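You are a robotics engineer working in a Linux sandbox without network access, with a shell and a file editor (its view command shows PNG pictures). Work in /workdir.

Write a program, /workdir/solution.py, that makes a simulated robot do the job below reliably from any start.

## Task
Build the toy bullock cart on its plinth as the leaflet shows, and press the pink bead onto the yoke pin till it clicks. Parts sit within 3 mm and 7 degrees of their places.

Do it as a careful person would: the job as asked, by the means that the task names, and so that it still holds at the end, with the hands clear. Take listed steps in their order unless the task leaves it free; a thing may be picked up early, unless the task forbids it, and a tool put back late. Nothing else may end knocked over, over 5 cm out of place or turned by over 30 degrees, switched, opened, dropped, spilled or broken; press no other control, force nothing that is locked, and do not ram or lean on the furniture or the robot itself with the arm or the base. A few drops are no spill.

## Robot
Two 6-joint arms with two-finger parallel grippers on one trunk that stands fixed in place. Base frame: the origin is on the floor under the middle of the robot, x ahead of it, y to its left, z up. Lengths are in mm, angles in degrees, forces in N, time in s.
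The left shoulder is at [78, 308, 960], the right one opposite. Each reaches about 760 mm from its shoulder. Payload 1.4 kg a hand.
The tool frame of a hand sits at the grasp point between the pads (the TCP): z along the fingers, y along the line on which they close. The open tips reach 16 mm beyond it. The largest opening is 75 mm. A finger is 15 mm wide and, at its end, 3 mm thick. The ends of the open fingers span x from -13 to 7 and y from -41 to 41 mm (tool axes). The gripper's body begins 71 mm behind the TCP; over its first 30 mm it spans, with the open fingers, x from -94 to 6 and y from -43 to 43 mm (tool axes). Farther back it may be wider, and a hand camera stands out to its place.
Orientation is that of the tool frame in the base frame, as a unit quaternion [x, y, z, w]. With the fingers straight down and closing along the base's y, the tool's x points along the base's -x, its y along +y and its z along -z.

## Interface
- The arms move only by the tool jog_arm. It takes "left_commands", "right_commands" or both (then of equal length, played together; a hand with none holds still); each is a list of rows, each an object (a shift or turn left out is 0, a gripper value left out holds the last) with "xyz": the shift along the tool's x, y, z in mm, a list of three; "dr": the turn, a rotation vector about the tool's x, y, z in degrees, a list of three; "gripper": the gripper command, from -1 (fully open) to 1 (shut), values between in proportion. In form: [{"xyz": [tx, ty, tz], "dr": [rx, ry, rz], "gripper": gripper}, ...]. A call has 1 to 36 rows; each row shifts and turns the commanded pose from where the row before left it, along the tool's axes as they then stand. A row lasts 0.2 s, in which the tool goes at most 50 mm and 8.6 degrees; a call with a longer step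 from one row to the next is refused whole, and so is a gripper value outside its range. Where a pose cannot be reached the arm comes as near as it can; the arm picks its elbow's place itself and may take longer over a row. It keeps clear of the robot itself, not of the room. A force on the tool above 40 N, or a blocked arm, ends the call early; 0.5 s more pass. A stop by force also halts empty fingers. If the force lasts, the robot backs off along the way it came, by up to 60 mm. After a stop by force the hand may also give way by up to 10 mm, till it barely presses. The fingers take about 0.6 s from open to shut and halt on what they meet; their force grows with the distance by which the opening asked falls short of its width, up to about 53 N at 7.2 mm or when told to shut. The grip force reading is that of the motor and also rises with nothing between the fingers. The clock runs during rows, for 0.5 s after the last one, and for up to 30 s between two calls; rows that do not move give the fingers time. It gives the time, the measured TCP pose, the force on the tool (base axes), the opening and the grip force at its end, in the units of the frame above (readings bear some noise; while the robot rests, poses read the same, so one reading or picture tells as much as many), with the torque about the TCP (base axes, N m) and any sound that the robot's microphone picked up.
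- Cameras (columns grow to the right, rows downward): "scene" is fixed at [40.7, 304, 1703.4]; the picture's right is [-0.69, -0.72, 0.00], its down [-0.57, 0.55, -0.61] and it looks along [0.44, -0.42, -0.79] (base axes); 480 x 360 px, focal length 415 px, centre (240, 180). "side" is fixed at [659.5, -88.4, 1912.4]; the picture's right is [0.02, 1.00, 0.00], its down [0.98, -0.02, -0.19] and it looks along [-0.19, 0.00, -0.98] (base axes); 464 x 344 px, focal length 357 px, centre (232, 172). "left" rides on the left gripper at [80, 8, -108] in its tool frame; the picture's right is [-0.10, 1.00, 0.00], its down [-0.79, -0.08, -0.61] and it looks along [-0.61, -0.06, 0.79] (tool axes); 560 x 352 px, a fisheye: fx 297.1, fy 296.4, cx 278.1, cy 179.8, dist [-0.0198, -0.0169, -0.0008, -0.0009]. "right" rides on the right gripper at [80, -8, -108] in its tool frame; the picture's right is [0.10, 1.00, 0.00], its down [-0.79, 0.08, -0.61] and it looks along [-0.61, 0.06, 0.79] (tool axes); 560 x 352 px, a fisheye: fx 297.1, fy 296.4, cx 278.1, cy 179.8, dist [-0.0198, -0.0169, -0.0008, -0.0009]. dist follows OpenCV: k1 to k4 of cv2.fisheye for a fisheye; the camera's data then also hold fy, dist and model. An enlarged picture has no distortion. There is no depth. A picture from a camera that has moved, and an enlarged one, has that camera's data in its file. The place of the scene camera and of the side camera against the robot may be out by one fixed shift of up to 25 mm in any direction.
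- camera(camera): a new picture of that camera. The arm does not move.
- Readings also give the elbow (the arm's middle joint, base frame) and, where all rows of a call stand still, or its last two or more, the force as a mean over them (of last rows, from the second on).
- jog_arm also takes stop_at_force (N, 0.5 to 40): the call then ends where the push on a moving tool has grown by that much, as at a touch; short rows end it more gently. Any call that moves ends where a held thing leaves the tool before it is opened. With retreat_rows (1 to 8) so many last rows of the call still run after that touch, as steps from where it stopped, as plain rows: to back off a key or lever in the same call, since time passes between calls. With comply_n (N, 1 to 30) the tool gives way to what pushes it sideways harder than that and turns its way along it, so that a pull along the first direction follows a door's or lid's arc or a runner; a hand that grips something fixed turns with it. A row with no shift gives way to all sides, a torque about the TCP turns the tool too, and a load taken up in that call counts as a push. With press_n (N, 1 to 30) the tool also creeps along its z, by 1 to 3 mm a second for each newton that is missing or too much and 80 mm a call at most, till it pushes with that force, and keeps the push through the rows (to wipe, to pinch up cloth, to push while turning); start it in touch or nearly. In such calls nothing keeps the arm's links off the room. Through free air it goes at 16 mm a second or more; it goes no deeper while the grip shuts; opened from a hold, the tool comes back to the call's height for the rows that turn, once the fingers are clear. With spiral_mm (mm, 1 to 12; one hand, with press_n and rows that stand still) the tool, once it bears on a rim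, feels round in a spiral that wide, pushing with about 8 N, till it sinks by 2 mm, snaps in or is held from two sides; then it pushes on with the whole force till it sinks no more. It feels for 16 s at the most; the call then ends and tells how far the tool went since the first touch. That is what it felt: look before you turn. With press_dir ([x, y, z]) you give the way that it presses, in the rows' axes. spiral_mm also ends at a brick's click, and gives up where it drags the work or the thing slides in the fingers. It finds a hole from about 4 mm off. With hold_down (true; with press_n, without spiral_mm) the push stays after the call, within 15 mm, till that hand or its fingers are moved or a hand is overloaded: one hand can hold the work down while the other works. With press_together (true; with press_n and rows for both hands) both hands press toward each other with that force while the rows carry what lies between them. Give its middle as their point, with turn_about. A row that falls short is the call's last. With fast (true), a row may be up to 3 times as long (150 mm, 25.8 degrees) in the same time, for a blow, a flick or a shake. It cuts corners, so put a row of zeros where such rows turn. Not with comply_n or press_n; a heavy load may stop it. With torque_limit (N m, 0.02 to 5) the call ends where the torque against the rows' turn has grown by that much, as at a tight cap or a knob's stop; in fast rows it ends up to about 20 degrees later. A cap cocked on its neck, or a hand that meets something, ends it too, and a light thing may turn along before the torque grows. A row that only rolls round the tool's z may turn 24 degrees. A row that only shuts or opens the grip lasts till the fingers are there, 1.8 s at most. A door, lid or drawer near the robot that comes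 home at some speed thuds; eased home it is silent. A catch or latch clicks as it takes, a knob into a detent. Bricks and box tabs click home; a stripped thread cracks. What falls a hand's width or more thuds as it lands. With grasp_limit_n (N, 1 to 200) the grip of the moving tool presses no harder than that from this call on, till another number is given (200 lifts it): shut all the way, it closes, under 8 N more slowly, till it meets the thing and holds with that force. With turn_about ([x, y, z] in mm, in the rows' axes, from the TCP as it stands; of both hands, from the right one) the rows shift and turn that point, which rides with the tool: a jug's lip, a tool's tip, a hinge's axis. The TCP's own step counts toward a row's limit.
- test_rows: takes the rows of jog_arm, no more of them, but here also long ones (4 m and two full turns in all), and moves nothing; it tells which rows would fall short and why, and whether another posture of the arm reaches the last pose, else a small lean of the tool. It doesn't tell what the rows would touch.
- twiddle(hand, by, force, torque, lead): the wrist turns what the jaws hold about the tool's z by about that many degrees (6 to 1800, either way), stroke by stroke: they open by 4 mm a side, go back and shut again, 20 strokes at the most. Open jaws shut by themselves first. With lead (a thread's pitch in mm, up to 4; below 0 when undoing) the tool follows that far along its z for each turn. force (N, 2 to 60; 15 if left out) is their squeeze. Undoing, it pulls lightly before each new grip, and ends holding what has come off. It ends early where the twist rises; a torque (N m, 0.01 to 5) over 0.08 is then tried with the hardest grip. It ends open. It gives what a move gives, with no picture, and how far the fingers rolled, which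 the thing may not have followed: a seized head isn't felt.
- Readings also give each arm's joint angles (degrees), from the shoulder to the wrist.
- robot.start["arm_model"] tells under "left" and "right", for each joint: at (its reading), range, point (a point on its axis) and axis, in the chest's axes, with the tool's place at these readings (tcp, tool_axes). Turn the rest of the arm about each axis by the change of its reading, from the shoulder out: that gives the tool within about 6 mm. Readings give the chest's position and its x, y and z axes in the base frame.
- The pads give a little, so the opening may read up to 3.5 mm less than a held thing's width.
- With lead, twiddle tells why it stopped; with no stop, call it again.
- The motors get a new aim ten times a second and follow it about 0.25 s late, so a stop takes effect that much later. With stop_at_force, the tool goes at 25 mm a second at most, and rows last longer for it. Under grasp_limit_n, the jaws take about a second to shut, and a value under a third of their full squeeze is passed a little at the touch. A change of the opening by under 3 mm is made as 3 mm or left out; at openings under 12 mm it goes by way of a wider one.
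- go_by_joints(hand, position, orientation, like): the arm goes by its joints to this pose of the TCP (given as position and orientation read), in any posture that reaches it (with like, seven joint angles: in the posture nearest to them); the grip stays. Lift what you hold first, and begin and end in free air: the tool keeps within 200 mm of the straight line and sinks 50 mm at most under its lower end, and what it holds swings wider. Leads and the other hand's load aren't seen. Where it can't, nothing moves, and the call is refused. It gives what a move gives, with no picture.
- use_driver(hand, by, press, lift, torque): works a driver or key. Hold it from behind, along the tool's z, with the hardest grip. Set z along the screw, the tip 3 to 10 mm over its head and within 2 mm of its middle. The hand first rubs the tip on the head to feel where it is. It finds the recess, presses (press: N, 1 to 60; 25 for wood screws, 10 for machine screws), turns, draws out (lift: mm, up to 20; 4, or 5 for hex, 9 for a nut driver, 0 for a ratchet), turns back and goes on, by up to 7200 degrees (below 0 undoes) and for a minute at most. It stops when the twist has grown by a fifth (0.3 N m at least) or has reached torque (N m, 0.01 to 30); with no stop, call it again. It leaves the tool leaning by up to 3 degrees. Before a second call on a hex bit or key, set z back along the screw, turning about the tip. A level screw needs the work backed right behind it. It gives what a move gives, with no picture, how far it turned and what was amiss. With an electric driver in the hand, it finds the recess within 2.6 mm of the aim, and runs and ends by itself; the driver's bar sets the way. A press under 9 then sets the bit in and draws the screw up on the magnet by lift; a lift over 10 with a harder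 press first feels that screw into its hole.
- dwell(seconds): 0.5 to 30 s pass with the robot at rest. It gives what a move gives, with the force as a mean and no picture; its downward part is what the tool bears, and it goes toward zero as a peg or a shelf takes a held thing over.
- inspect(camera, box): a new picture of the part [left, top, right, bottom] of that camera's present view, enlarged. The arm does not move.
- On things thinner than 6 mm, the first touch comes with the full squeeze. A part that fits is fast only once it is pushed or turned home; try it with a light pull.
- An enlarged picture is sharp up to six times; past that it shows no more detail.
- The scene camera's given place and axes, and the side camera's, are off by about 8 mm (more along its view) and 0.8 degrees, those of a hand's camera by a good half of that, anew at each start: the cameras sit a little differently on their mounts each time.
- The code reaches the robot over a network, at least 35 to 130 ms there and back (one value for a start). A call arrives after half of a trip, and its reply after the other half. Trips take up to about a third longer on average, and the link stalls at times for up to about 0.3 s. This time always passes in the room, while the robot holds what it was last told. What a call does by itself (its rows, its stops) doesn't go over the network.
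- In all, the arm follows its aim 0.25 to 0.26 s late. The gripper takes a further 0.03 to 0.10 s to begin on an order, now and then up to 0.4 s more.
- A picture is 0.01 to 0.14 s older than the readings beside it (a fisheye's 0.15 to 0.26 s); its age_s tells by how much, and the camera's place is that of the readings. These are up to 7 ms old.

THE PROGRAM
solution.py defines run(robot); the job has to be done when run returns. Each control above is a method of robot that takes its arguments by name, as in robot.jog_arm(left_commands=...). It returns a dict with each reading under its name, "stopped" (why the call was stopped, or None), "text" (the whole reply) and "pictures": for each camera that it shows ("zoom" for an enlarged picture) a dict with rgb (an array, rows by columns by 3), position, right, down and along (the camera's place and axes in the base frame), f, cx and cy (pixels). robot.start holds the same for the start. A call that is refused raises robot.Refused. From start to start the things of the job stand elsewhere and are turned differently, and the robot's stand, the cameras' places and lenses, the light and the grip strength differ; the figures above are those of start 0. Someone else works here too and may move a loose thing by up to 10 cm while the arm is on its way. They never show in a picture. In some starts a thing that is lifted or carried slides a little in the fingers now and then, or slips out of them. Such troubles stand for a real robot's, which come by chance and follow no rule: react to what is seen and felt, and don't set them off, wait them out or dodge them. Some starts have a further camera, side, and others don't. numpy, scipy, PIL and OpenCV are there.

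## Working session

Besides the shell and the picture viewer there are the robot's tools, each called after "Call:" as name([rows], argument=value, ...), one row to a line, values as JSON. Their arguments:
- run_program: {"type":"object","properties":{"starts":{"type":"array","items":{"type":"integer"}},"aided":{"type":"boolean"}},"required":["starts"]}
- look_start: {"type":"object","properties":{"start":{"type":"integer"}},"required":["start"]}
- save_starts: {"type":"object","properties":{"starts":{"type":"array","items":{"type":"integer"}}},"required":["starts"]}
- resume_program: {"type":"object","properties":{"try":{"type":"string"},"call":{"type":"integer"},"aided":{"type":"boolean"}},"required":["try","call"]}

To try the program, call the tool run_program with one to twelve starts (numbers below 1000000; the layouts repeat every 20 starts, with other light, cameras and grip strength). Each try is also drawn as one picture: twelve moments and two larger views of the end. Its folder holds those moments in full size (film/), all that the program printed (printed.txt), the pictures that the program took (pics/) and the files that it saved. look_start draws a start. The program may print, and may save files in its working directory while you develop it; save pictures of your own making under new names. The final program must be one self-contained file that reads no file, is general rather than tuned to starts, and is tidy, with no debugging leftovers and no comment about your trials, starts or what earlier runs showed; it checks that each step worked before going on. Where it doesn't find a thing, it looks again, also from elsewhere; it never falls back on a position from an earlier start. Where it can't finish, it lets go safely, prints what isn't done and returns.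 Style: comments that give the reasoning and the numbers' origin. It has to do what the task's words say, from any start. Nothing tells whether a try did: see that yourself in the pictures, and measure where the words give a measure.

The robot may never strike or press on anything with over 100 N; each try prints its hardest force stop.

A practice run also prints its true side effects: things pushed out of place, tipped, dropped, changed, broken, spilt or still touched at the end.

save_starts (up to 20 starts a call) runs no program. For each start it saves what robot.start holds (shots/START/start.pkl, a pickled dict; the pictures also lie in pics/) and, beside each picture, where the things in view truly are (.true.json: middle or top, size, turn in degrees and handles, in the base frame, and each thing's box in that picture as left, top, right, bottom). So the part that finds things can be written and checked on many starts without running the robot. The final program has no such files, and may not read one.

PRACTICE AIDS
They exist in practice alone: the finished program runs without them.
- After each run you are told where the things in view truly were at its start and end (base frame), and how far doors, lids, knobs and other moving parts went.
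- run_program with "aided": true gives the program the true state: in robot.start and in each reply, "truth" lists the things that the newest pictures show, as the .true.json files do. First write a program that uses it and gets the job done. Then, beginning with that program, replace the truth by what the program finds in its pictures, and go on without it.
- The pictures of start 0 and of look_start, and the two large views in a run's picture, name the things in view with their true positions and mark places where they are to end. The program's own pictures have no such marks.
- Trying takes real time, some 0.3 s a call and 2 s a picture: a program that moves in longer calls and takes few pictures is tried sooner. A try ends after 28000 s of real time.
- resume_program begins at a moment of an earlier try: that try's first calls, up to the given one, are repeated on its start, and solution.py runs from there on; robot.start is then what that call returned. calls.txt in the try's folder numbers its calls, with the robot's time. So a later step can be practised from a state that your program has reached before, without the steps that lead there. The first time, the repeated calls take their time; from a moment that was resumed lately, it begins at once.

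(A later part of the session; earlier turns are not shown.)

```bash
cd /workdir && sed -n 1,520p /tmp/tidy.py | cut -c1-140 | head -c 29900
```

```text
"""Builds the toy bullock cart on its plinth, in the leaflet's order, and presses the bead on till it clicks.

The arms are soft and their readings are off by millimetres, while the pegs have half a millimetre of play. So nothing
is done blind: one Kalman filter holds the poses of all things, hands and cameras, and is corrected by matching the
edges of shape models to enlarged pictures. One hand fits a part while the camera of the other watches from the side.
Every step is checked by sight; after a failure the cart is looked over and the step is planned anew.
"""
import collections
import functools
import itertools
import types

import cv2
import numpy as np
from scipy.spatial import ConvexHull, cKDTree
from scipy.spatial.distance import cdist
from scipy.spatial.transform import Rotation

X, Y, Z = np.eye(3)
DEG = np.pi / 180


class Trouble(Exception):
    """A step didn't go as planned; the message tells what was seen or felt."""


# ---------------------------------------------------------------- poses (4 x 4 matrices, mm)

def unit(v):
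    v = np.asarray(v, float)
    return v / np.maximum(np.linalg.norm(v, axis=-1, keepdims=True), 1e-12)


def frame(rotation=np.eye(3), position=(0, 0, 0)):
    """A pose, or a stack of poses, from rotation matrices and positions."""
    rotation, position = np.asarray(rotation, float), np.asarray(position, float)
    pose = np.zeros(np.broadcast_shapes(rotation.shape[:-2], position.shape[:-1]) + (4, 4))
    pose[..., :3, :3], pose[..., :3, 3], pose[..., 3, 3] = rotation, position, 1
    return pose


def shift(*position):
    return frame(position=position[0] if len(position) == 1 else position)


def turn(axis, angle=1.0):
    """The turn about an axis by an angle in radians, or by each of an array of angles."""
    vector = np.asarray(angle, float)[..., None] * np.asarray(axis, float)
    return frame(Rotation.from_rotvec(vector.reshape(-1, 3)).as_matrix().reshape(vector.shape[:-1] + (3, 3)))


def inverse(pose):
    rotation = np.swapaxes(pose[..., :3, :3], -1, -2)
    return frame(rotation, -(rotation @ pose[..., :3, 3:])[..., 0])


def carry(pose, points):
    """Points of a frame, given in the frame that its pose is given in."""
    return np.asarray(points, float) @ np.swapaxes(pose[..., :3, :3], -1, -2) + (
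        pose[..., None, :3, 3] if pose.ndim > 2 else pose[:3, 3])


def rotvec(pose):
    return Rotation.from_matrix(pose[..., :3, :3]).as_rotvec()


def small_pose(step):
    """The pose for six numbers: a rotation vector and a shift."""
    return shift(step[3:]) @ turn(step[:3])


def adjoint(pose):
    """Maps a small motion in a frame's own axes to the same motion about the origin of the outer frame."""
    rotation = pose[:3, :3]
    return np.block([[rotation, np.zeros((3, 3))], [np.cross(pose[:3, 3], rotation.T).T, rotation]])


def along(axis, position=(0, 0, 0)):
    """A frame whose z lies along the axis."""
    z = unit(axis)
    x = unit(np.cross(Y if abs(z[1]) < 0.9 else X, z))
    return frame(np.c_[x, np.cross(z, x), z], position)


def angle_between(a, b):
    return np.arccos(np.clip(np.sum(unit(a) * unit(b), -1), -1, 1))


def dot(a, b):
    return np.einsum('...i,...i->...', a, b)


def spread_out(count):
    """Directions spread evenly over the sphere."""
    z, angle = np.linspace(-1, 1, count), np.arange(count) * np.pi * (3 - np.sqrt(5))
    return np.c_[np.sqrt(1 - z * z) * np.cos(angle), np.sqrt(1 - z * z) * np.sin(angle), z]


SPREAD_OUT = spread_out(200)


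# ---------------------------------------------------------------- solids

class Lathe:
    """A turned solid. The profile runs from bottom to top as (radius, height[, paint up to here])."""

    def __init__(self, paint, profile, pose=np.eye(4)):
        self.pose, self.paints = pose, []
        for point in profile[1:]:
            self.paints.append(PAINT_NUMBER[point[2] if len(point) > 2 else paint])
        self.profile = np.array([point[:2] for point in profile], float)


class Block:
    """The convex hull of some corners."""

    def __init__(self, paint, corners):
        self.paint, self.corners = PAINT_NUMBER[paint], np.array(corners, float)


def box(paint, xs, ys, zs):
    return Block(paint, list(itertools.product(xs, ys, zs)))


def rod(paint, start, end, radius, end_radius=None):
    length = np.linalg.norm(np.subtract(end, start))
    return Lathe(paint, [(0, 0), (radius, 0), (end_radius or radius, length), (0, length)],
                 along(np.subtract(end, start), start))


def ball(paint, centre, radius, length=None, axis=Z):
    arc = np.linspace(0, np.pi, 9)
    return Lathe(paint, list(zip(radius * np.sin(arc), -(length or radius) * np.cos(arc))), along(axis, centre))


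def mouth(centre, radius, axis=Z):
    """A hole as it looks from outside: a dark disc that lies just on the surface."""
    return Lathe('hole', [(radius, 0), (radius, 0.03), (0, 0.04)], along(axis, centre))


def steps(length, spacing, least=1):
    """Fractions that divide a length evenly."""
    count = max(least, int(length / spacing + 0.63))
    return (np.arange(count) + 0.5) / count


class Shape:
    """A rigid set of solids, laid out for ray casting, for finding its edges and for clearance checks."""

    def __init__(self, solids, spacing=1.0, grain=2.5):
        self.spacing, self.grain = spacing, grain
        self.cones, self.planes, self.blocks, self.creases, self.flanks, self.skin = [], [], [], [], [], []
        for solid in solids:
            (self.add_lathe if isinstance(solid, Lathe) else self.add_block)(solid)
        self.cones = np.reshape(self.cones, (-1, 12))     # base, axis, radius, its growth, height, paint, reach, side
        self.planes = np.reshape(self.planes, (-1, 16, 4))
        self.blocks = np.reshape(self.blocks, (-1, 5))    # middle, reach, paint
        self.creases = np.vstack(self.creases)            # point, tangent, both normals, sharp or not, spacing
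        self.flanks = np.vstack(self.flanks + [np.zeros((0, 11))])   # point of the axis, axis, radius, normal, side, spacing
        skin = np.vstack(self.skin)
        self.points, self.normals, self.paints = skin[:, :3], skin[:, 3:6], skin[:, 6].astype(int)
        self.middle = (self.points.min(0) + self.points.max(0)) / 2
        self.reach = np.linalg.norm(self.points - self.middle, axis=1).max() + grain
        # A golden-ratio sequence: any share of the edge points picked by it is spread evenly.
        self.lots = np.arange(len(self.creases) + len(self.flanks)) * 0.6180339887 % 1
        self.extremes = self.points[np.unique(np.argmax(self.points @ SPREAD_OUT.T, 0))]
        self.faces = {}

    def add_lathe(self, lathe):
        x, y, axis = lathe.pose[:3, :3].T
        origin, profile = lathe.pose[:3, 3], lathe.profile
        spans = np.diff(profile, axis=0)
        normals = unit(spans[:, ::-1] * [1, -1])

        def ring(radius, spacing, least, phase=0.0):
            angles = 2 * np.pi * (steps(2 * np.pi * radius, spacing, least) + phase)
            return np.outer(np.cos(angles), x) + np.outer(np.sin(angles), y)

        for i, ((radius, height), (wider, higher), (outward, upward)) in enumerate(zip(profile, spans, normals)):
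            base, length, paint = origin + height * axis, np.hypot(wider, higher), lathe.paints[i]
            rise = higher if abs(higher) > 0.01 else 0.01      # a flat face is a very low cone
            reach = np.hypot(max(radius, radius + wider), higher / 2)
            self.cones.append([*base, *axis, radius, wider, rise, paint, reach, 1])
            for t in steps(length, self.grain):
                out = ring(radius + t * wider, self.grain, 3, 0.37 * t)
                self.skin.append(np.c_[base + t * higher * axis + (radius + t * wider) * out,
                                       outward * out + upward * axis, np.full(len(out), paint)])
            if abs(outward) > 0.2 and length > 0.2:
                ts = steps(length, self.spacing)
                self.flanks += [np.array([[*(base + t * higher * axis), *axis, radius + t * wider, outward, upward,
                                           side, length / len(ts)] for t in ts]) for side in (1, -1)]
            if radius > 0 and (i > 0 or np.allclose(profile[0], profile[-1])):
                out = ring(radius, self.spacing, 16)
                sharp = normals[i - 1] @ normals[i] < np.cos(28 * DEG) or lathe.paints[i - 1] != paint
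                self.creases.append(np.c_[base + radius * out, np.cross(axis, out),
                                          normals[i - 1, 0] * out + normals[i - 1, 1] * axis, outward * out + upward * axis,
                                          np.tile([sharp, 2 * np.pi * radius / len(out)], (len(out), 1))])

    def add_block(self, block):
        corners, hull = block.corners, ConvexHull(block.corners)
        faces = {}
        for plane in hull.equations:
            faces[tuple(np.flatnonzero(abs(corners @ plane[:3] + plane[3]) < 1e-6))] = plane
        faces = sorted(faces.items())
        self.planes.append(np.array([faces[i % len(faces)][1] for i in range(16)]))
        middle = corners.mean(0)
        self.blocks.append([*middle, np.linalg.norm(corners - middle, axis=1).max(), block.paint])
        for (one, plane), (other, next_plane) in itertools.combinations(faces, 2):
            ends = corners[sorted(set(one) & set(other))]
            if len(ends) == 2:
                length = np.linalg.norm(ends[1] - ends[0])
                ts = steps(length, self.spacing)
                sharp = plane[:3] @ next_plane[:3] < np.cos(28 * DEG)
                self.creases.append(np.c_[ends[0] + np.outer(ts, ends[1] - ends[0]), np.tile(
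                    [*unit(ends[1] - ends[0]), *plane[:3], *next_plane[:3], sharp, length / len(ts)], (len(ts), 1))])
                ts = steps(length, self.grain)
                self.skin.append(np.c_[ends[0] + np.outer(ts, ends[1] - ends[0]), np.tile(
                    [*unit(plane[:3] + next_plane[:3]), block.paint], (len(ts), 1))])
        for members, plane in faces:
            face = along(plane[:3], corners[members[0]])
            flat = carry(inverse(face), corners[list(members)])
            low, size = flat.min(0), np.ptp(flat, axis=0)
            grid = np.meshgrid(*[low[k] + size[k] * steps(size[k], self.grain) for k in (0, 1)], [0])
            points = carry(face, np.stack(grid, -1).reshape(-1, 3))
            points = points[(points @ hull.equations[:, :3].T + hull.equations[:, 3]).max(1) < 1e-6]
            self.skin.append(np.c_[points, np.tile([*plane[:3], block.paint], (len(points), 1))])

    def outline(self, eye):
        """Points and tangents of all edges, whether each may show from the eye, and the length it stands for."""
        c, f = self.creases, self.flanks
        one, other = dot(eye - c[:, :3], c[:, 6:9]) > 0, dot(eye - c[:, :3], c[:, 9:12]) > 0
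        shows = (one != other) | (one & (c[:, 12] > 0))
        # A cone's silhouette lies where its normal is square to the line of sight.
        axis, radius, outward, upward, side = f[:, 3:6], f[:, 6], f[:, 7], f[:, 8], f[:, 9]
        height = dot(eye - f[:, :3], axis)
        toward = eye - f[:, :3] - height[:, None] * axis
        cos = (radius - upward * height / outward) / (np.linalg.norm(toward, axis=1) + 1e-9)
        sin = side * np.sqrt(np.clip(1 - cos * cos, 0, 1))
        out = cos[:, None] * unit(toward) + sin[:, None] * np.cross(axis, unit(toward))
        return (np.vstack([c[:, :3], f[:, :3] + radius[:, None] * out]),
                np.vstack([c[:, 3:6], outward[:, None] * axis - upward[:, None] * out]),
                np.r_[shows, abs(cos) < 0.98], np.r_[c[:, 13], f[:, 10]])

    def face(self, way):
        """What shows from afar in one of the SPREAD_OUT directions: 100 points, their paints and the area."""
        if way not in self.faces:
            view = along(SPREAD_OUT[way], self.middle)
            flat, eye = carry(inverse(view), self.extremes), carry(view, 3000 * Z)
            low, size = flat.min(0)[:2], np.ptp(flat, axis=0)[:2]
            grid = low + size * np.c_[np.arange(500) * 0.6180339887 % 1, steps(500, 1)]
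            rays = unit(carry(view, np.c_[grid, np.zeros(500)]) - eye)
            distance, owner, paint, _ = Stage([(self, np.eye(4))], eye).cast(rays)
            hits = np.flatnonzero(owner == 0) if owner.max() == 0 else np.zeros(1, int)
            some = hits[(steps(100, 1) * len(hits)).astype(int)]
            self.faces[way] = eye + distance[some, None] * rays[some], paint[some], size.prod() * len(hits) / 500
        return self.faces[way]


class Stage:
    """Placed shapes as seen from one eye; tells what rays from that eye meet first."""

    NEAR = 25       # what is nearer than this is the camera's own housing

    def __init__(self, placed, eye):
        cones, planes, blocks = [], [], []
        for number, (shape, pose) in enumerate(placed):
            rotation, position = pose[:3, :3], pose[:3, 3] - eye
            c, b, normals = shape.cones, shape.blocks, shape.planes[..., :3] @ rotation.T
            cones.append(np.c_[c[:, :3] @ rotation.T + position, c[:, 3:6] @ rotation.T, c[:, 6:11], np.full(len(c), number)])
            planes.append(np.dstack([normals, shape.planes[..., 3] - normals @ position]))
            blocks.append(np.c_[b[:, :3] @ rotation.T + position, b[:, 3:], np.full(len(b), number)])
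        self.cones, self.planes, self.blocks = np.vstack(cones), np.vstack(planes), np.vstack(blocks)

    @staticmethod
    def near_pairs(rays, middles, reaches):
        """The rays and solids for which the ray meets the solid's bounding ball."""
        square = dot(middles, middles) - reaches ** 2
        least = np.where(square > 0, np.sqrt(abs(square)), -1e9)
        return np.nonzero(rays @ middles.T > least)

    def cast(self, rays):
        """For each unit ray: distance, number of the shape (-1 for none), paint and normal."""
        c = self.cones
        i, k = self.near_pairs(rays, c[:, :3] + c[:, 3:6] * c[:, 8:9] / 2, c[:, 10])
        c, d = c[k], rays[i]
        base, axis, slope = c[:, :3], c[:, 3:6], c[:, 7] / c[:, 8]
        z0, z1 = -dot(base, axis), dot(d, axis)
        r0, r1 = c[:, 6] + slope * z0, slope * z1
        qa, qb, qc = 1 - z1 * z1 - r1 * r1, -dot(base, d) - z0 * z1 - r0 * r1, dot(base, base) - z0 * z0 - r0 * r0
        square = qb * qb - qa * qc
        ts = (np.array([[1], [-1]]) * np.sqrt(abs(square)) - qb) / (qa + 1e-15)
        share = (z0 + ts * z1) / c[:, 8]
        t = np.where((square > 0) & (share >= 0) & (share <= 1) & (ts > self.NEAR), ts, np.inf).min(0)
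        hit = np.isfinite(t)
        c, t, i, axis = c[hit], t[hit], i[hit], axis[hit]
        out = t[:, None] * d[hit] - c[:, :3]
        out = unit(out - dot(out, axis)[:, None] * axis)
        hits = [np.c_[i, t, c[:, 11], c[:, 9], unit(c[:, 8:9] * out - c[:, 7:8] * axis)]]

        i, k = self.near_pairs(rays, self.blocks[:, :3], self.blocks[:, 3])
        planes = self.planes[k]
        facing = dot(planes[..., :3], rays[i, None]) + 1e-12
        ts = -planes[..., 3] / facing
        entries = np.where(facing < 0, ts, -np.inf)
        t = entries.max(1)
        hit = (t < np.where(facing > 0, ts, np.inf).min(1)) & (t > self.NEAR)
        hits.append(np.c_[i, t, self.blocks[k, 5], self.blocks[k, 4], planes[np.arange(len(k)), entries.argmax(1), :3]][hit])

        hits = np.vstack(hits)
        hits = hits[np.argsort(hits[:, 1])]
        which, first = np.unique(hits[:, 0].astype(int), return_index=True)
        result = np.tile([1e5, -1, 0, 0, 0, 0], (len(rays), 1))
        result[which] = hits[first, 1:]
        return result[:, 0], result[:, 1].astype(int), result[:, 2].astype(int), result[:, 3:]


# ---------------------------------------------------------------- what things look like
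# Sizes in mm, measured in enlarged pictures of the parts.

# Usual colour (RGB), and how much brightness and hue vary with the light (as logarithms).
PAINTS = {
    'unknown': (90, 90, 90, 1.2, 0.6),
    'table': (82, 102, 119, 0.4, 0.1),
    'tray': (157, 119, 79, 0.3, 0.09),
    'maroon': (84, 42, 34, 0.35, 0.15),
    'black': (30, 22, 20, 0.5, 0.17),
    'hole': (50, 26, 13, 0.5, 0.4),
    'peg': (165, 128, 86, 0.35, 0.11),
    'orange': (215, 113, 44, 0.25, 0.2),
    'red': (130, 42, 28, 0.35, 0.28),
    'yellow': (160, 118, 33, 0.35, 0.27),
    'green': (50, 92, 49, 0.35, 0.2),
    'blue': (49, 69, 119, 0.35, 0.2),
    'pink': (176, 68, 107, 0.35, 0.2),
    'white': (186, 175, 159, 0.3, 0.08),
    'paper': (180, 170, 159, 0.3, 0.08),
    'brass': (100, 80, 42, 0.5, 0.22),
    'skin': (145, 85, 50, 0.3, 0.15),
    'grey': (66, 63, 62, 0.6, 0.08),
}
PAINT_NUMBER = {name: number for number, name in enumerate(PAINTS)}

TABLE_TOP = 740
TRAY_HEIGHT = 16
PLINTH_HALF = np.array([138, 64])
SLAB, POST_TOP = 15.50, 66.00          # heights of the plinth's top and of its posts
POCKET_X, POCKET_Y, POCKET_FLOOR = 62.00, 38.00, 9.50
BED_X = -71.60                        # where the middle of the bed lies on the plinth
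PEG_X = 51.40                         # the plinth's pegs, from the middle of the bed
DECK, DECK_HALF = 8.98, np.array([60, 30])       # thickness of the bed, and half its length and width
STAKE_X, STAKE_Y, RIDER_X = 43.98, 22.50, 22.01
AXLE_Z, PIN_Y = -7.65, 59.42            # the axle's height, and the cross holes in it
HUB, BOLSTER = 9.90, 30.08             # half the length of a hub, and of the block that it rests against
YOKE_X, POLE_TOP, SEAT_TOP = 165.10, 8.35, 14.24
STAKE_TOP = 39.83
BACK = 47.55                          # height of the axis of a bullock's body


def peg(length, radius=2.5):
    """The profile of a peg with a pointed end, up to the shoulder at height 0."""
    return [(0, -length, 'peg'), (1.38, -length, 'peg'), (radius, 1.46 - length, 'peg'), (radius, 0, 'peg')]


def plinth_shape():
    (long, wide), half_x, half_y = PLINTH_HALF, 35.50, 13.50
    back, front = POCKET_X - half_x, POCKET_X + half_x
    solids = [box('maroon', (-long, back), (-wide, wide), (0, SLAB)), box('maroon', (front, long), (-wide, wide), (0, SLAB)),
              box('maroon', (back, front), (-wide, wide), (0, POCKET_FLOOR))]
    for ys in ((-wide, -POCKET_Y - half_y), (half_y - POCKET_Y, POCKET_Y - half_y), (POCKET_Y + half_y, wide)):
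        solids.append(box('maroon', (back, front), ys, (POCKET_FLOOR, SLAB)))
    for side, zs in itertools.product((1, -1), ((0.08, 1.70), (10.88, 12.29))):       # lines of the painted band
        solids.append(box('peg', (-135, 135), (side * wide, side * (wide + 0.05)), zs))
    for x in (BED_X - PEG_X, BED_X + PEG_X):
        solids.append(Lathe('black', [(9.19, SLAB), (7.63, 21.39), (5.84, 39.26), (7.64, 58.57), (7.95, POST_TOP),
                                      (2.6, POST_TOP), (2.6, 73.13, 'peg'), (1.5, 74.7, 'peg'), (0, 74.7, 'peg')], shift(x, 0, 0)))
    solids.append(Lathe('black', [(6.29, SLAB), (4.41, 22.24), (2.87, 38.53), (4.60, 58.88), (5.61, POST_TOP), (0, POST_TOP)],
                        shift(BED_X + YOKE_X, 0, 0)))
    return Shape(solids, 1.5, 3)


def bed_shape():
    (long, wide), pole, block, seat, stub, pin = DECK_HALF, 5.12, 7.51, 3.01, 4.87, 2.46
    solids = [box('orange', (-long, long), (-wide, wide), (0, DECK)),
              box('orange', (long, 234 - long), (-pole, pole), (0, POLE_TOP)),
              box('maroon', (-block, block), (-BOLSTER, BOLSTER), (-15.82, 0)),
              box('peg', (YOKE_X - seat, YOKE_X + seat), (-seat, seat), (POLE_TOP, SEAT_TOP)),
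              Lathe('peg', [(pin, SEAT_TOP), (pin, 23.26), (1.6, 25), (0, 25)], shift(YOKE_X, 0, 0))]
    for side in (1, -1):
        solids += [Lathe('peg', [(stub, BOLSTER), (stub, 68.39), (3, 71), (0, 71)], along(side * Y, (0, 0, AXLE_Z))),
                   mouth((0, side * PIN_Y, AXLE_Z + stub - 0.1), 2.08)]
        solids += [mouth((x, y, DECK), 2.91) for x, y in ((side * PEG_X, 0), (side * RIDER_X, 0), (0, side * STAKE_Y),
                                                        (STAKE_X, side * STAKE_Y), (-STAKE_X, side * STAKE_Y))]
    return Shape(solids)


def wheel_shape():
    inner, side, tyre, outer, bore, nose, belly = 33.83, 3.97, 2.99, 41.34, 6.40, 8.27, 10.69
    shoulder, lip = 2.41, 40.26
    solids = [Lathe('red', [(inner, -side), (lip, -side), (outer, -tyre), (outer, tyre, 'black'), (lip, side), (inner, side),
                            (inner, -side)]),
              Lathe('green', [(bore, -HUB), (nose, -HUB), (belly, -shoulder), (belly, shoulder), (nose, HUB), (bore, HUB),
                              (bore, -HUB)])]
    for angle in np.arange(8) * 45 * DEG:
        way = np.array([np.cos(angle), np.sin(angle), 0])
        solids.append(rod('yellow', 10 * way, inner * way, 2.17))
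    return Shape(solids, 1.5)


def linchpin_shape():
    pin, length, top = 1.88, 10.96, 18.18
    return Shape([Lathe('brass', [(0, -length), (0.42, -length), (pin, -9.94), (pin, 0), (4.73, 0), (5.62, 1.41), (5.93, 13.45),
                                  (3.97, top), (0, top)])], 0.6, 1.5)


def stake_shape(paint):
    return Shape([Lathe(paint, peg(9) + [
        (5.78, 0), (5.82, 3.99), (4.70, 7.69, 'black'), (5.61, 11.70), (5.86, 26.07), (4.90, 31.95), (5.48, 35.53, 'black'),
        (5.53, 35.59), (6.02, STAKE_TOP), (2.39, STAKE_TOP), (2.59, 48.97, 'peg'), (0.62, 52, 'peg'), (0, 52, 'peg')])], 0.8, 2)


def churn_shape():
    return Shape([Lathe('blue', peg(9) + [
        (7.89, 0), (12.12, 5.63), (13.70, 13.89), (13.38, 16.99, 'white'), (12.13, 21.99), (5.98, 30.43), (6.81, 35.01),
        (9.11, 39.53), (9.47, 45.95), (0, 47)])])


def driver_shape():
    top = 64.45
    return Shape([Lathe('white', peg(9) + [
        (10.92, 0), (11.96, 5.98), (10.42, 20.04), (10.28, 23.86, 'pink'), (10.98, 34.04), (4.96, 40.92), (7.18, 43.78, 'skin'),
        (7.97, 53.33, 'skin'), (8.98, 53.08, 'pink'), (12.15, 57.24, 'pink'), (9.76, top, 'pink'), (0, top, 'pink')])])


def bead_shape():
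    top = 19.07
    return Shape([Lathe('pink', [(0, 0), (2.69, 0, 'hole'), (6.39, 0), (7.58, 3.48), (7.47, 13.99), (6.07, 15.77), (3.43, top),
                                 (0, top)])], 0.6, 1.5)


def rail_shape():
    return Shape([box('green', (-56, 56), (-6, 6), (0, 8))] + [mouth((x, 0, 8), 2.75) for x in (-STAKE_X, 0, STAKE_X)])


def yoke_shape():
    long, wide, high, hole = 57.81, 5.70, 6.67, 3.33
    return Shape([box('blue', (-long, long), (-wide, wide), (0, high)), box('hole', (-hole, hole), (-hole, hole), (high, high + 0.04))])


def bullock_shape():
    long, wide, base = 34.40, 13.03, 6.64
    solids = [box('green', (-long, long), (-wide, wide), (0, base)),
              Lathe('white', [(0, -37.72), (7.62, -36.77), (12.35, -31.29), (13.70, -17.76), (14.11, -15.85, 'yellow'),
                              (14.15, 2.20, 'red'), (13.64, 4.06, 'yellow'), (13.68, 17.03), (12.15, 24.72), (0, 37.16)],
                    along(X, (0, 0, BACK))),
              ball('white', (13.16, 0, 62.35), 7.78),
              rod('white', (20.85, 0, 49.59), (45.58, 0, 54.70), 7.92, 7.30),
              Lathe('white', [(0, -1.93), (3.97, 0), (8.46, 7.07), (5.07, 23.40), (4.36, 27.40, 'black'), (0, 24, 'black')],
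                    along((1, 0, -0.62), (44.94, 0, 60.72))),
              rod('black', (-39.39, 0, 49.51), (-39.58, 0, 25.95), 1.3)]
    for side in (1, -1):
        horn = [(48.12, side * 4.40, 62.57), (48.11, side * 10.83, 68.79), (48.07, side * 11.20, 77.50), (49.17, side * 6.34, 85)]
        solids += [rod('orange', horn[i], horn[i + 1], 2.6 - 0.6 * i, 2 - 0.6 * i) for i in range(3)]
        solids += [Lathe('white', [(3.75, base), (3.55, 10.47, 'black'), (2.95, 19.56), (5.59, 42)], shift(x, side * 6.98, 0))
                   for x in (19.90, -24.00)]
    return Shape(solids, 1.3)


# The trays: origin in the middle of the top; x runs from the near edge to the far one.
LEFT_HOLES = [(-110.05, 65.11), (-110.04, 0.04)]
RIGHT_HOLES = [(-85.12, -49.90), (-85.26, -108.16)]
BED_AT = (65, 60, 20)
WHEELS_AT = [(-50, 65.5, 29.2), (-50, -59.5, 29.2)]
STAKES_AT = [(x, y, 0) for x in (-105.5, -55.5) for y in (105, 55, 5)]       # the first and the last are yellow
RAILS_AT = [(-0.5, 63, 8), (44.5, 63, 8)]
YOKE_AT = (89.5, 63.5, 8)
TRAY_HALF = np.array([140, 135])


def tray_shape(holes, radius, battens):
    return Shape([box('tray', *np.outer(TRAY_HALF, (-1, 1)), (-TRAY_HEIGHT, 0))] + [mouth((x, y, 0), radius) for x, y in holes]
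                 + [box('tray', xs, (y - 3, y + 3), (0, height)) for xs, y, height in battens], 2, 4)


def left_tray_shape():
    return tray_shape(LEFT_HOLES, 2.48, [((29.78, 100.30), y, BED_AT[2]) for y in (26.59, 97.05)])


def right_tray_shape():
    return tray_shape(RIGHT_HOLES, 3.26, [((-18.69, 108.78), y, YOKE_AT[2]) for y in (40.96, 85.80)])


# A finger in tool axes, with its pad at y = 0. Each level is z, then the spans in x and in y.
FINGER = np.array([(-71, -85, 7, 3, 23), (-56.2, -69.3, 8.5, 3.2, 22.5), (-12.8, -31.8, 8, 0.85, 5.9), (14.6, -7.2, 7, 0, 2.4),
                   (16, -3.4, 4.7, 0, 1.8)])


def finger_spans(z):
    return [np.interp(z, FINGER[:, 0], span) for span in FINGER.T[1:]]


def finger_shape(side):
    rings = [[(x, side * y, level[0]) for x in level[1:3] for y in level[3:]] for level in FINGER]
    return Shape([Block('grey', low + high) for low, high in zip(rings, rings[1:])], 1, 3)


def palm_shape():
    """The gripper's body, with the camera on its stalk and the motor that rolls it."""
    return Shape([box('grey', (-94, 6), (-50, 50), (-90, -71)), rod('grey', (-44, 0, -90), (-44, 0, -200), 29),
                  box('grey', (-20, 76), (-9, 9), (-124, -114))], 8, 8)


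def leaflet_shape():
    """A board that leans back on a stand. The origin is the middle of its lower edge."""
    wide, back, high = 210.00, 143.00, 270.00
    return Shape([Block('paper', [(x + thick, y, z) for x, z in ((0, 0), (back, high)) for thick in (0, 3) for y in (-wide, wide)]),
                  box('paper', (3, 190.00), (-wide, wide), (0, 3))], 4, 8)


# ---------------------------------------------------------------- belief: where things are, and how sure that is
```

```bash
cd /workdir && grep -n -i -E "trial|tried|tries|start [0-9]|starts|earlier|runs?\b|layout|practice|truth|debug|todo|was seen|showed|turned out" /tmp/tidy.py; grep -n "^# ------" /tmp/tidy.py; awk 'length>135' /tmp/tidy.py | wc -l; python -m pyflakes /tmp/tidy.py 2>&1 | head
```

```text
24:    """A step didn't go as planned; the message tells what was seen or felt."""
105:    """A turned solid. The profile runs from bottom to top as (radius, height[, paint up to here])."""
304:        entries = np.where(facing < 0, ts, -np.inf)
305:        t = entries.max(1)
307:        hits.append(np.c_[i, t, self.blocks[k, 5], self.blocks[k, 4], planes[np.arange(len(k)), entries.argmax(1), :3]][hit])
468:# The trays: origin in the middle of the top; x runs from the near edge to the far one.
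651:        runs = picture.project(points + 0.1 * tangents[index] @ pose[:3, :3].T)[0] - pixels
652:        lengths = 10 * np.linalg.norm(runs, axis=1) * lengths[index] * (picture.holds(pixels, 4) & (depths > 30))
655:        normals = unit(runs[keep][:, ::-1] * [1, -1])
820:        that would have to move along. The best few places are tried out in a reduced picture."""
848:            usual, top, tries = np.median(scores), scores.max(), []
851:            while len(tries) < 3 and scores.max() >= top - 0.35 * (top - usual):
854:                tried = states @ shifts[best]
855:                self.correct(tried)
857:                    tried, after, found = self.fit(picture.reduced(size), group, spread, tried, [(4, 3, 2.5, 2, 1.5)], 120)
859:                tries.append((support - 0.003 * far[best], tried, after))
860:                self.correct(-tried)
863:            support, tried, after = max(tries, key=lambda one: one[0])
865:                self.correct(tried)
866:                moved, spread = moved + tried, after
967:            tried = placed(turn(Z, 14 * DEG * changes[..., 2]) @ frame(poses[:, None, :3, :3]),
969:            scores = self.score(shape, tried.reshape(-1, 4, 4), step * size / 2).reshape(len(poses), -1)
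970:            poses = tried[np.arange(len(poses)), scores.argmax(1)]
1066:        self.support = 0.0      # the share of its edges that showed when it was last found
1403:        add up to aim + bias) and from where the joints stop. Once the robot has set it by itself, that starts anew."""
2117:        (degrees), best first. The judge tells the cost of what a camera would see; earlier lines of sight are shunned."""
2541:    def run(self, begun=False):
2739:        picture, before, tries = hand.camera.zoom(near_fingers(hand, part)), world.remember(), []
2743:            tries.append((self.read(picture, part).support.get(part, 0), world.remember()))
2745:        world.restore(max(tries, key=lambda one: one[0])[1])
2782:                    Fitting(self, hand, begun[0], begun[0].copy_for(part)).run(begun=True)
2791:                Fitting(self, hand, station, copy).run()
2835:    PATIENCE = 7        # tries at one step
3038:def run(robot):
27:# ---------------------------------------------------------------- poses (4 x 4 matrices, mm)
102:# ---------------------------------------------------------------- solids
317:# ---------------------------------------------------------------- what things look like
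519:# ---------------------------------------------------------------- belief: where things are, and how sure that is
871:# ---------------------------------------------------------------- finding a thing whose place is unknown
979:# ---------------------------------------------------------------- the things of the job
1242:# ---------------------------------------------------------------- the arms
1632:# ---------------------------------------------------------------- planning grasps and ways
2010:# ---------------------------------------------------------------- getting about, and looking
2307:# ---------------------------------------------------------------- picking and fitting
2799:# ---------------------------------------------------------------- the job
14
python3.13: No module named pyflakes
```

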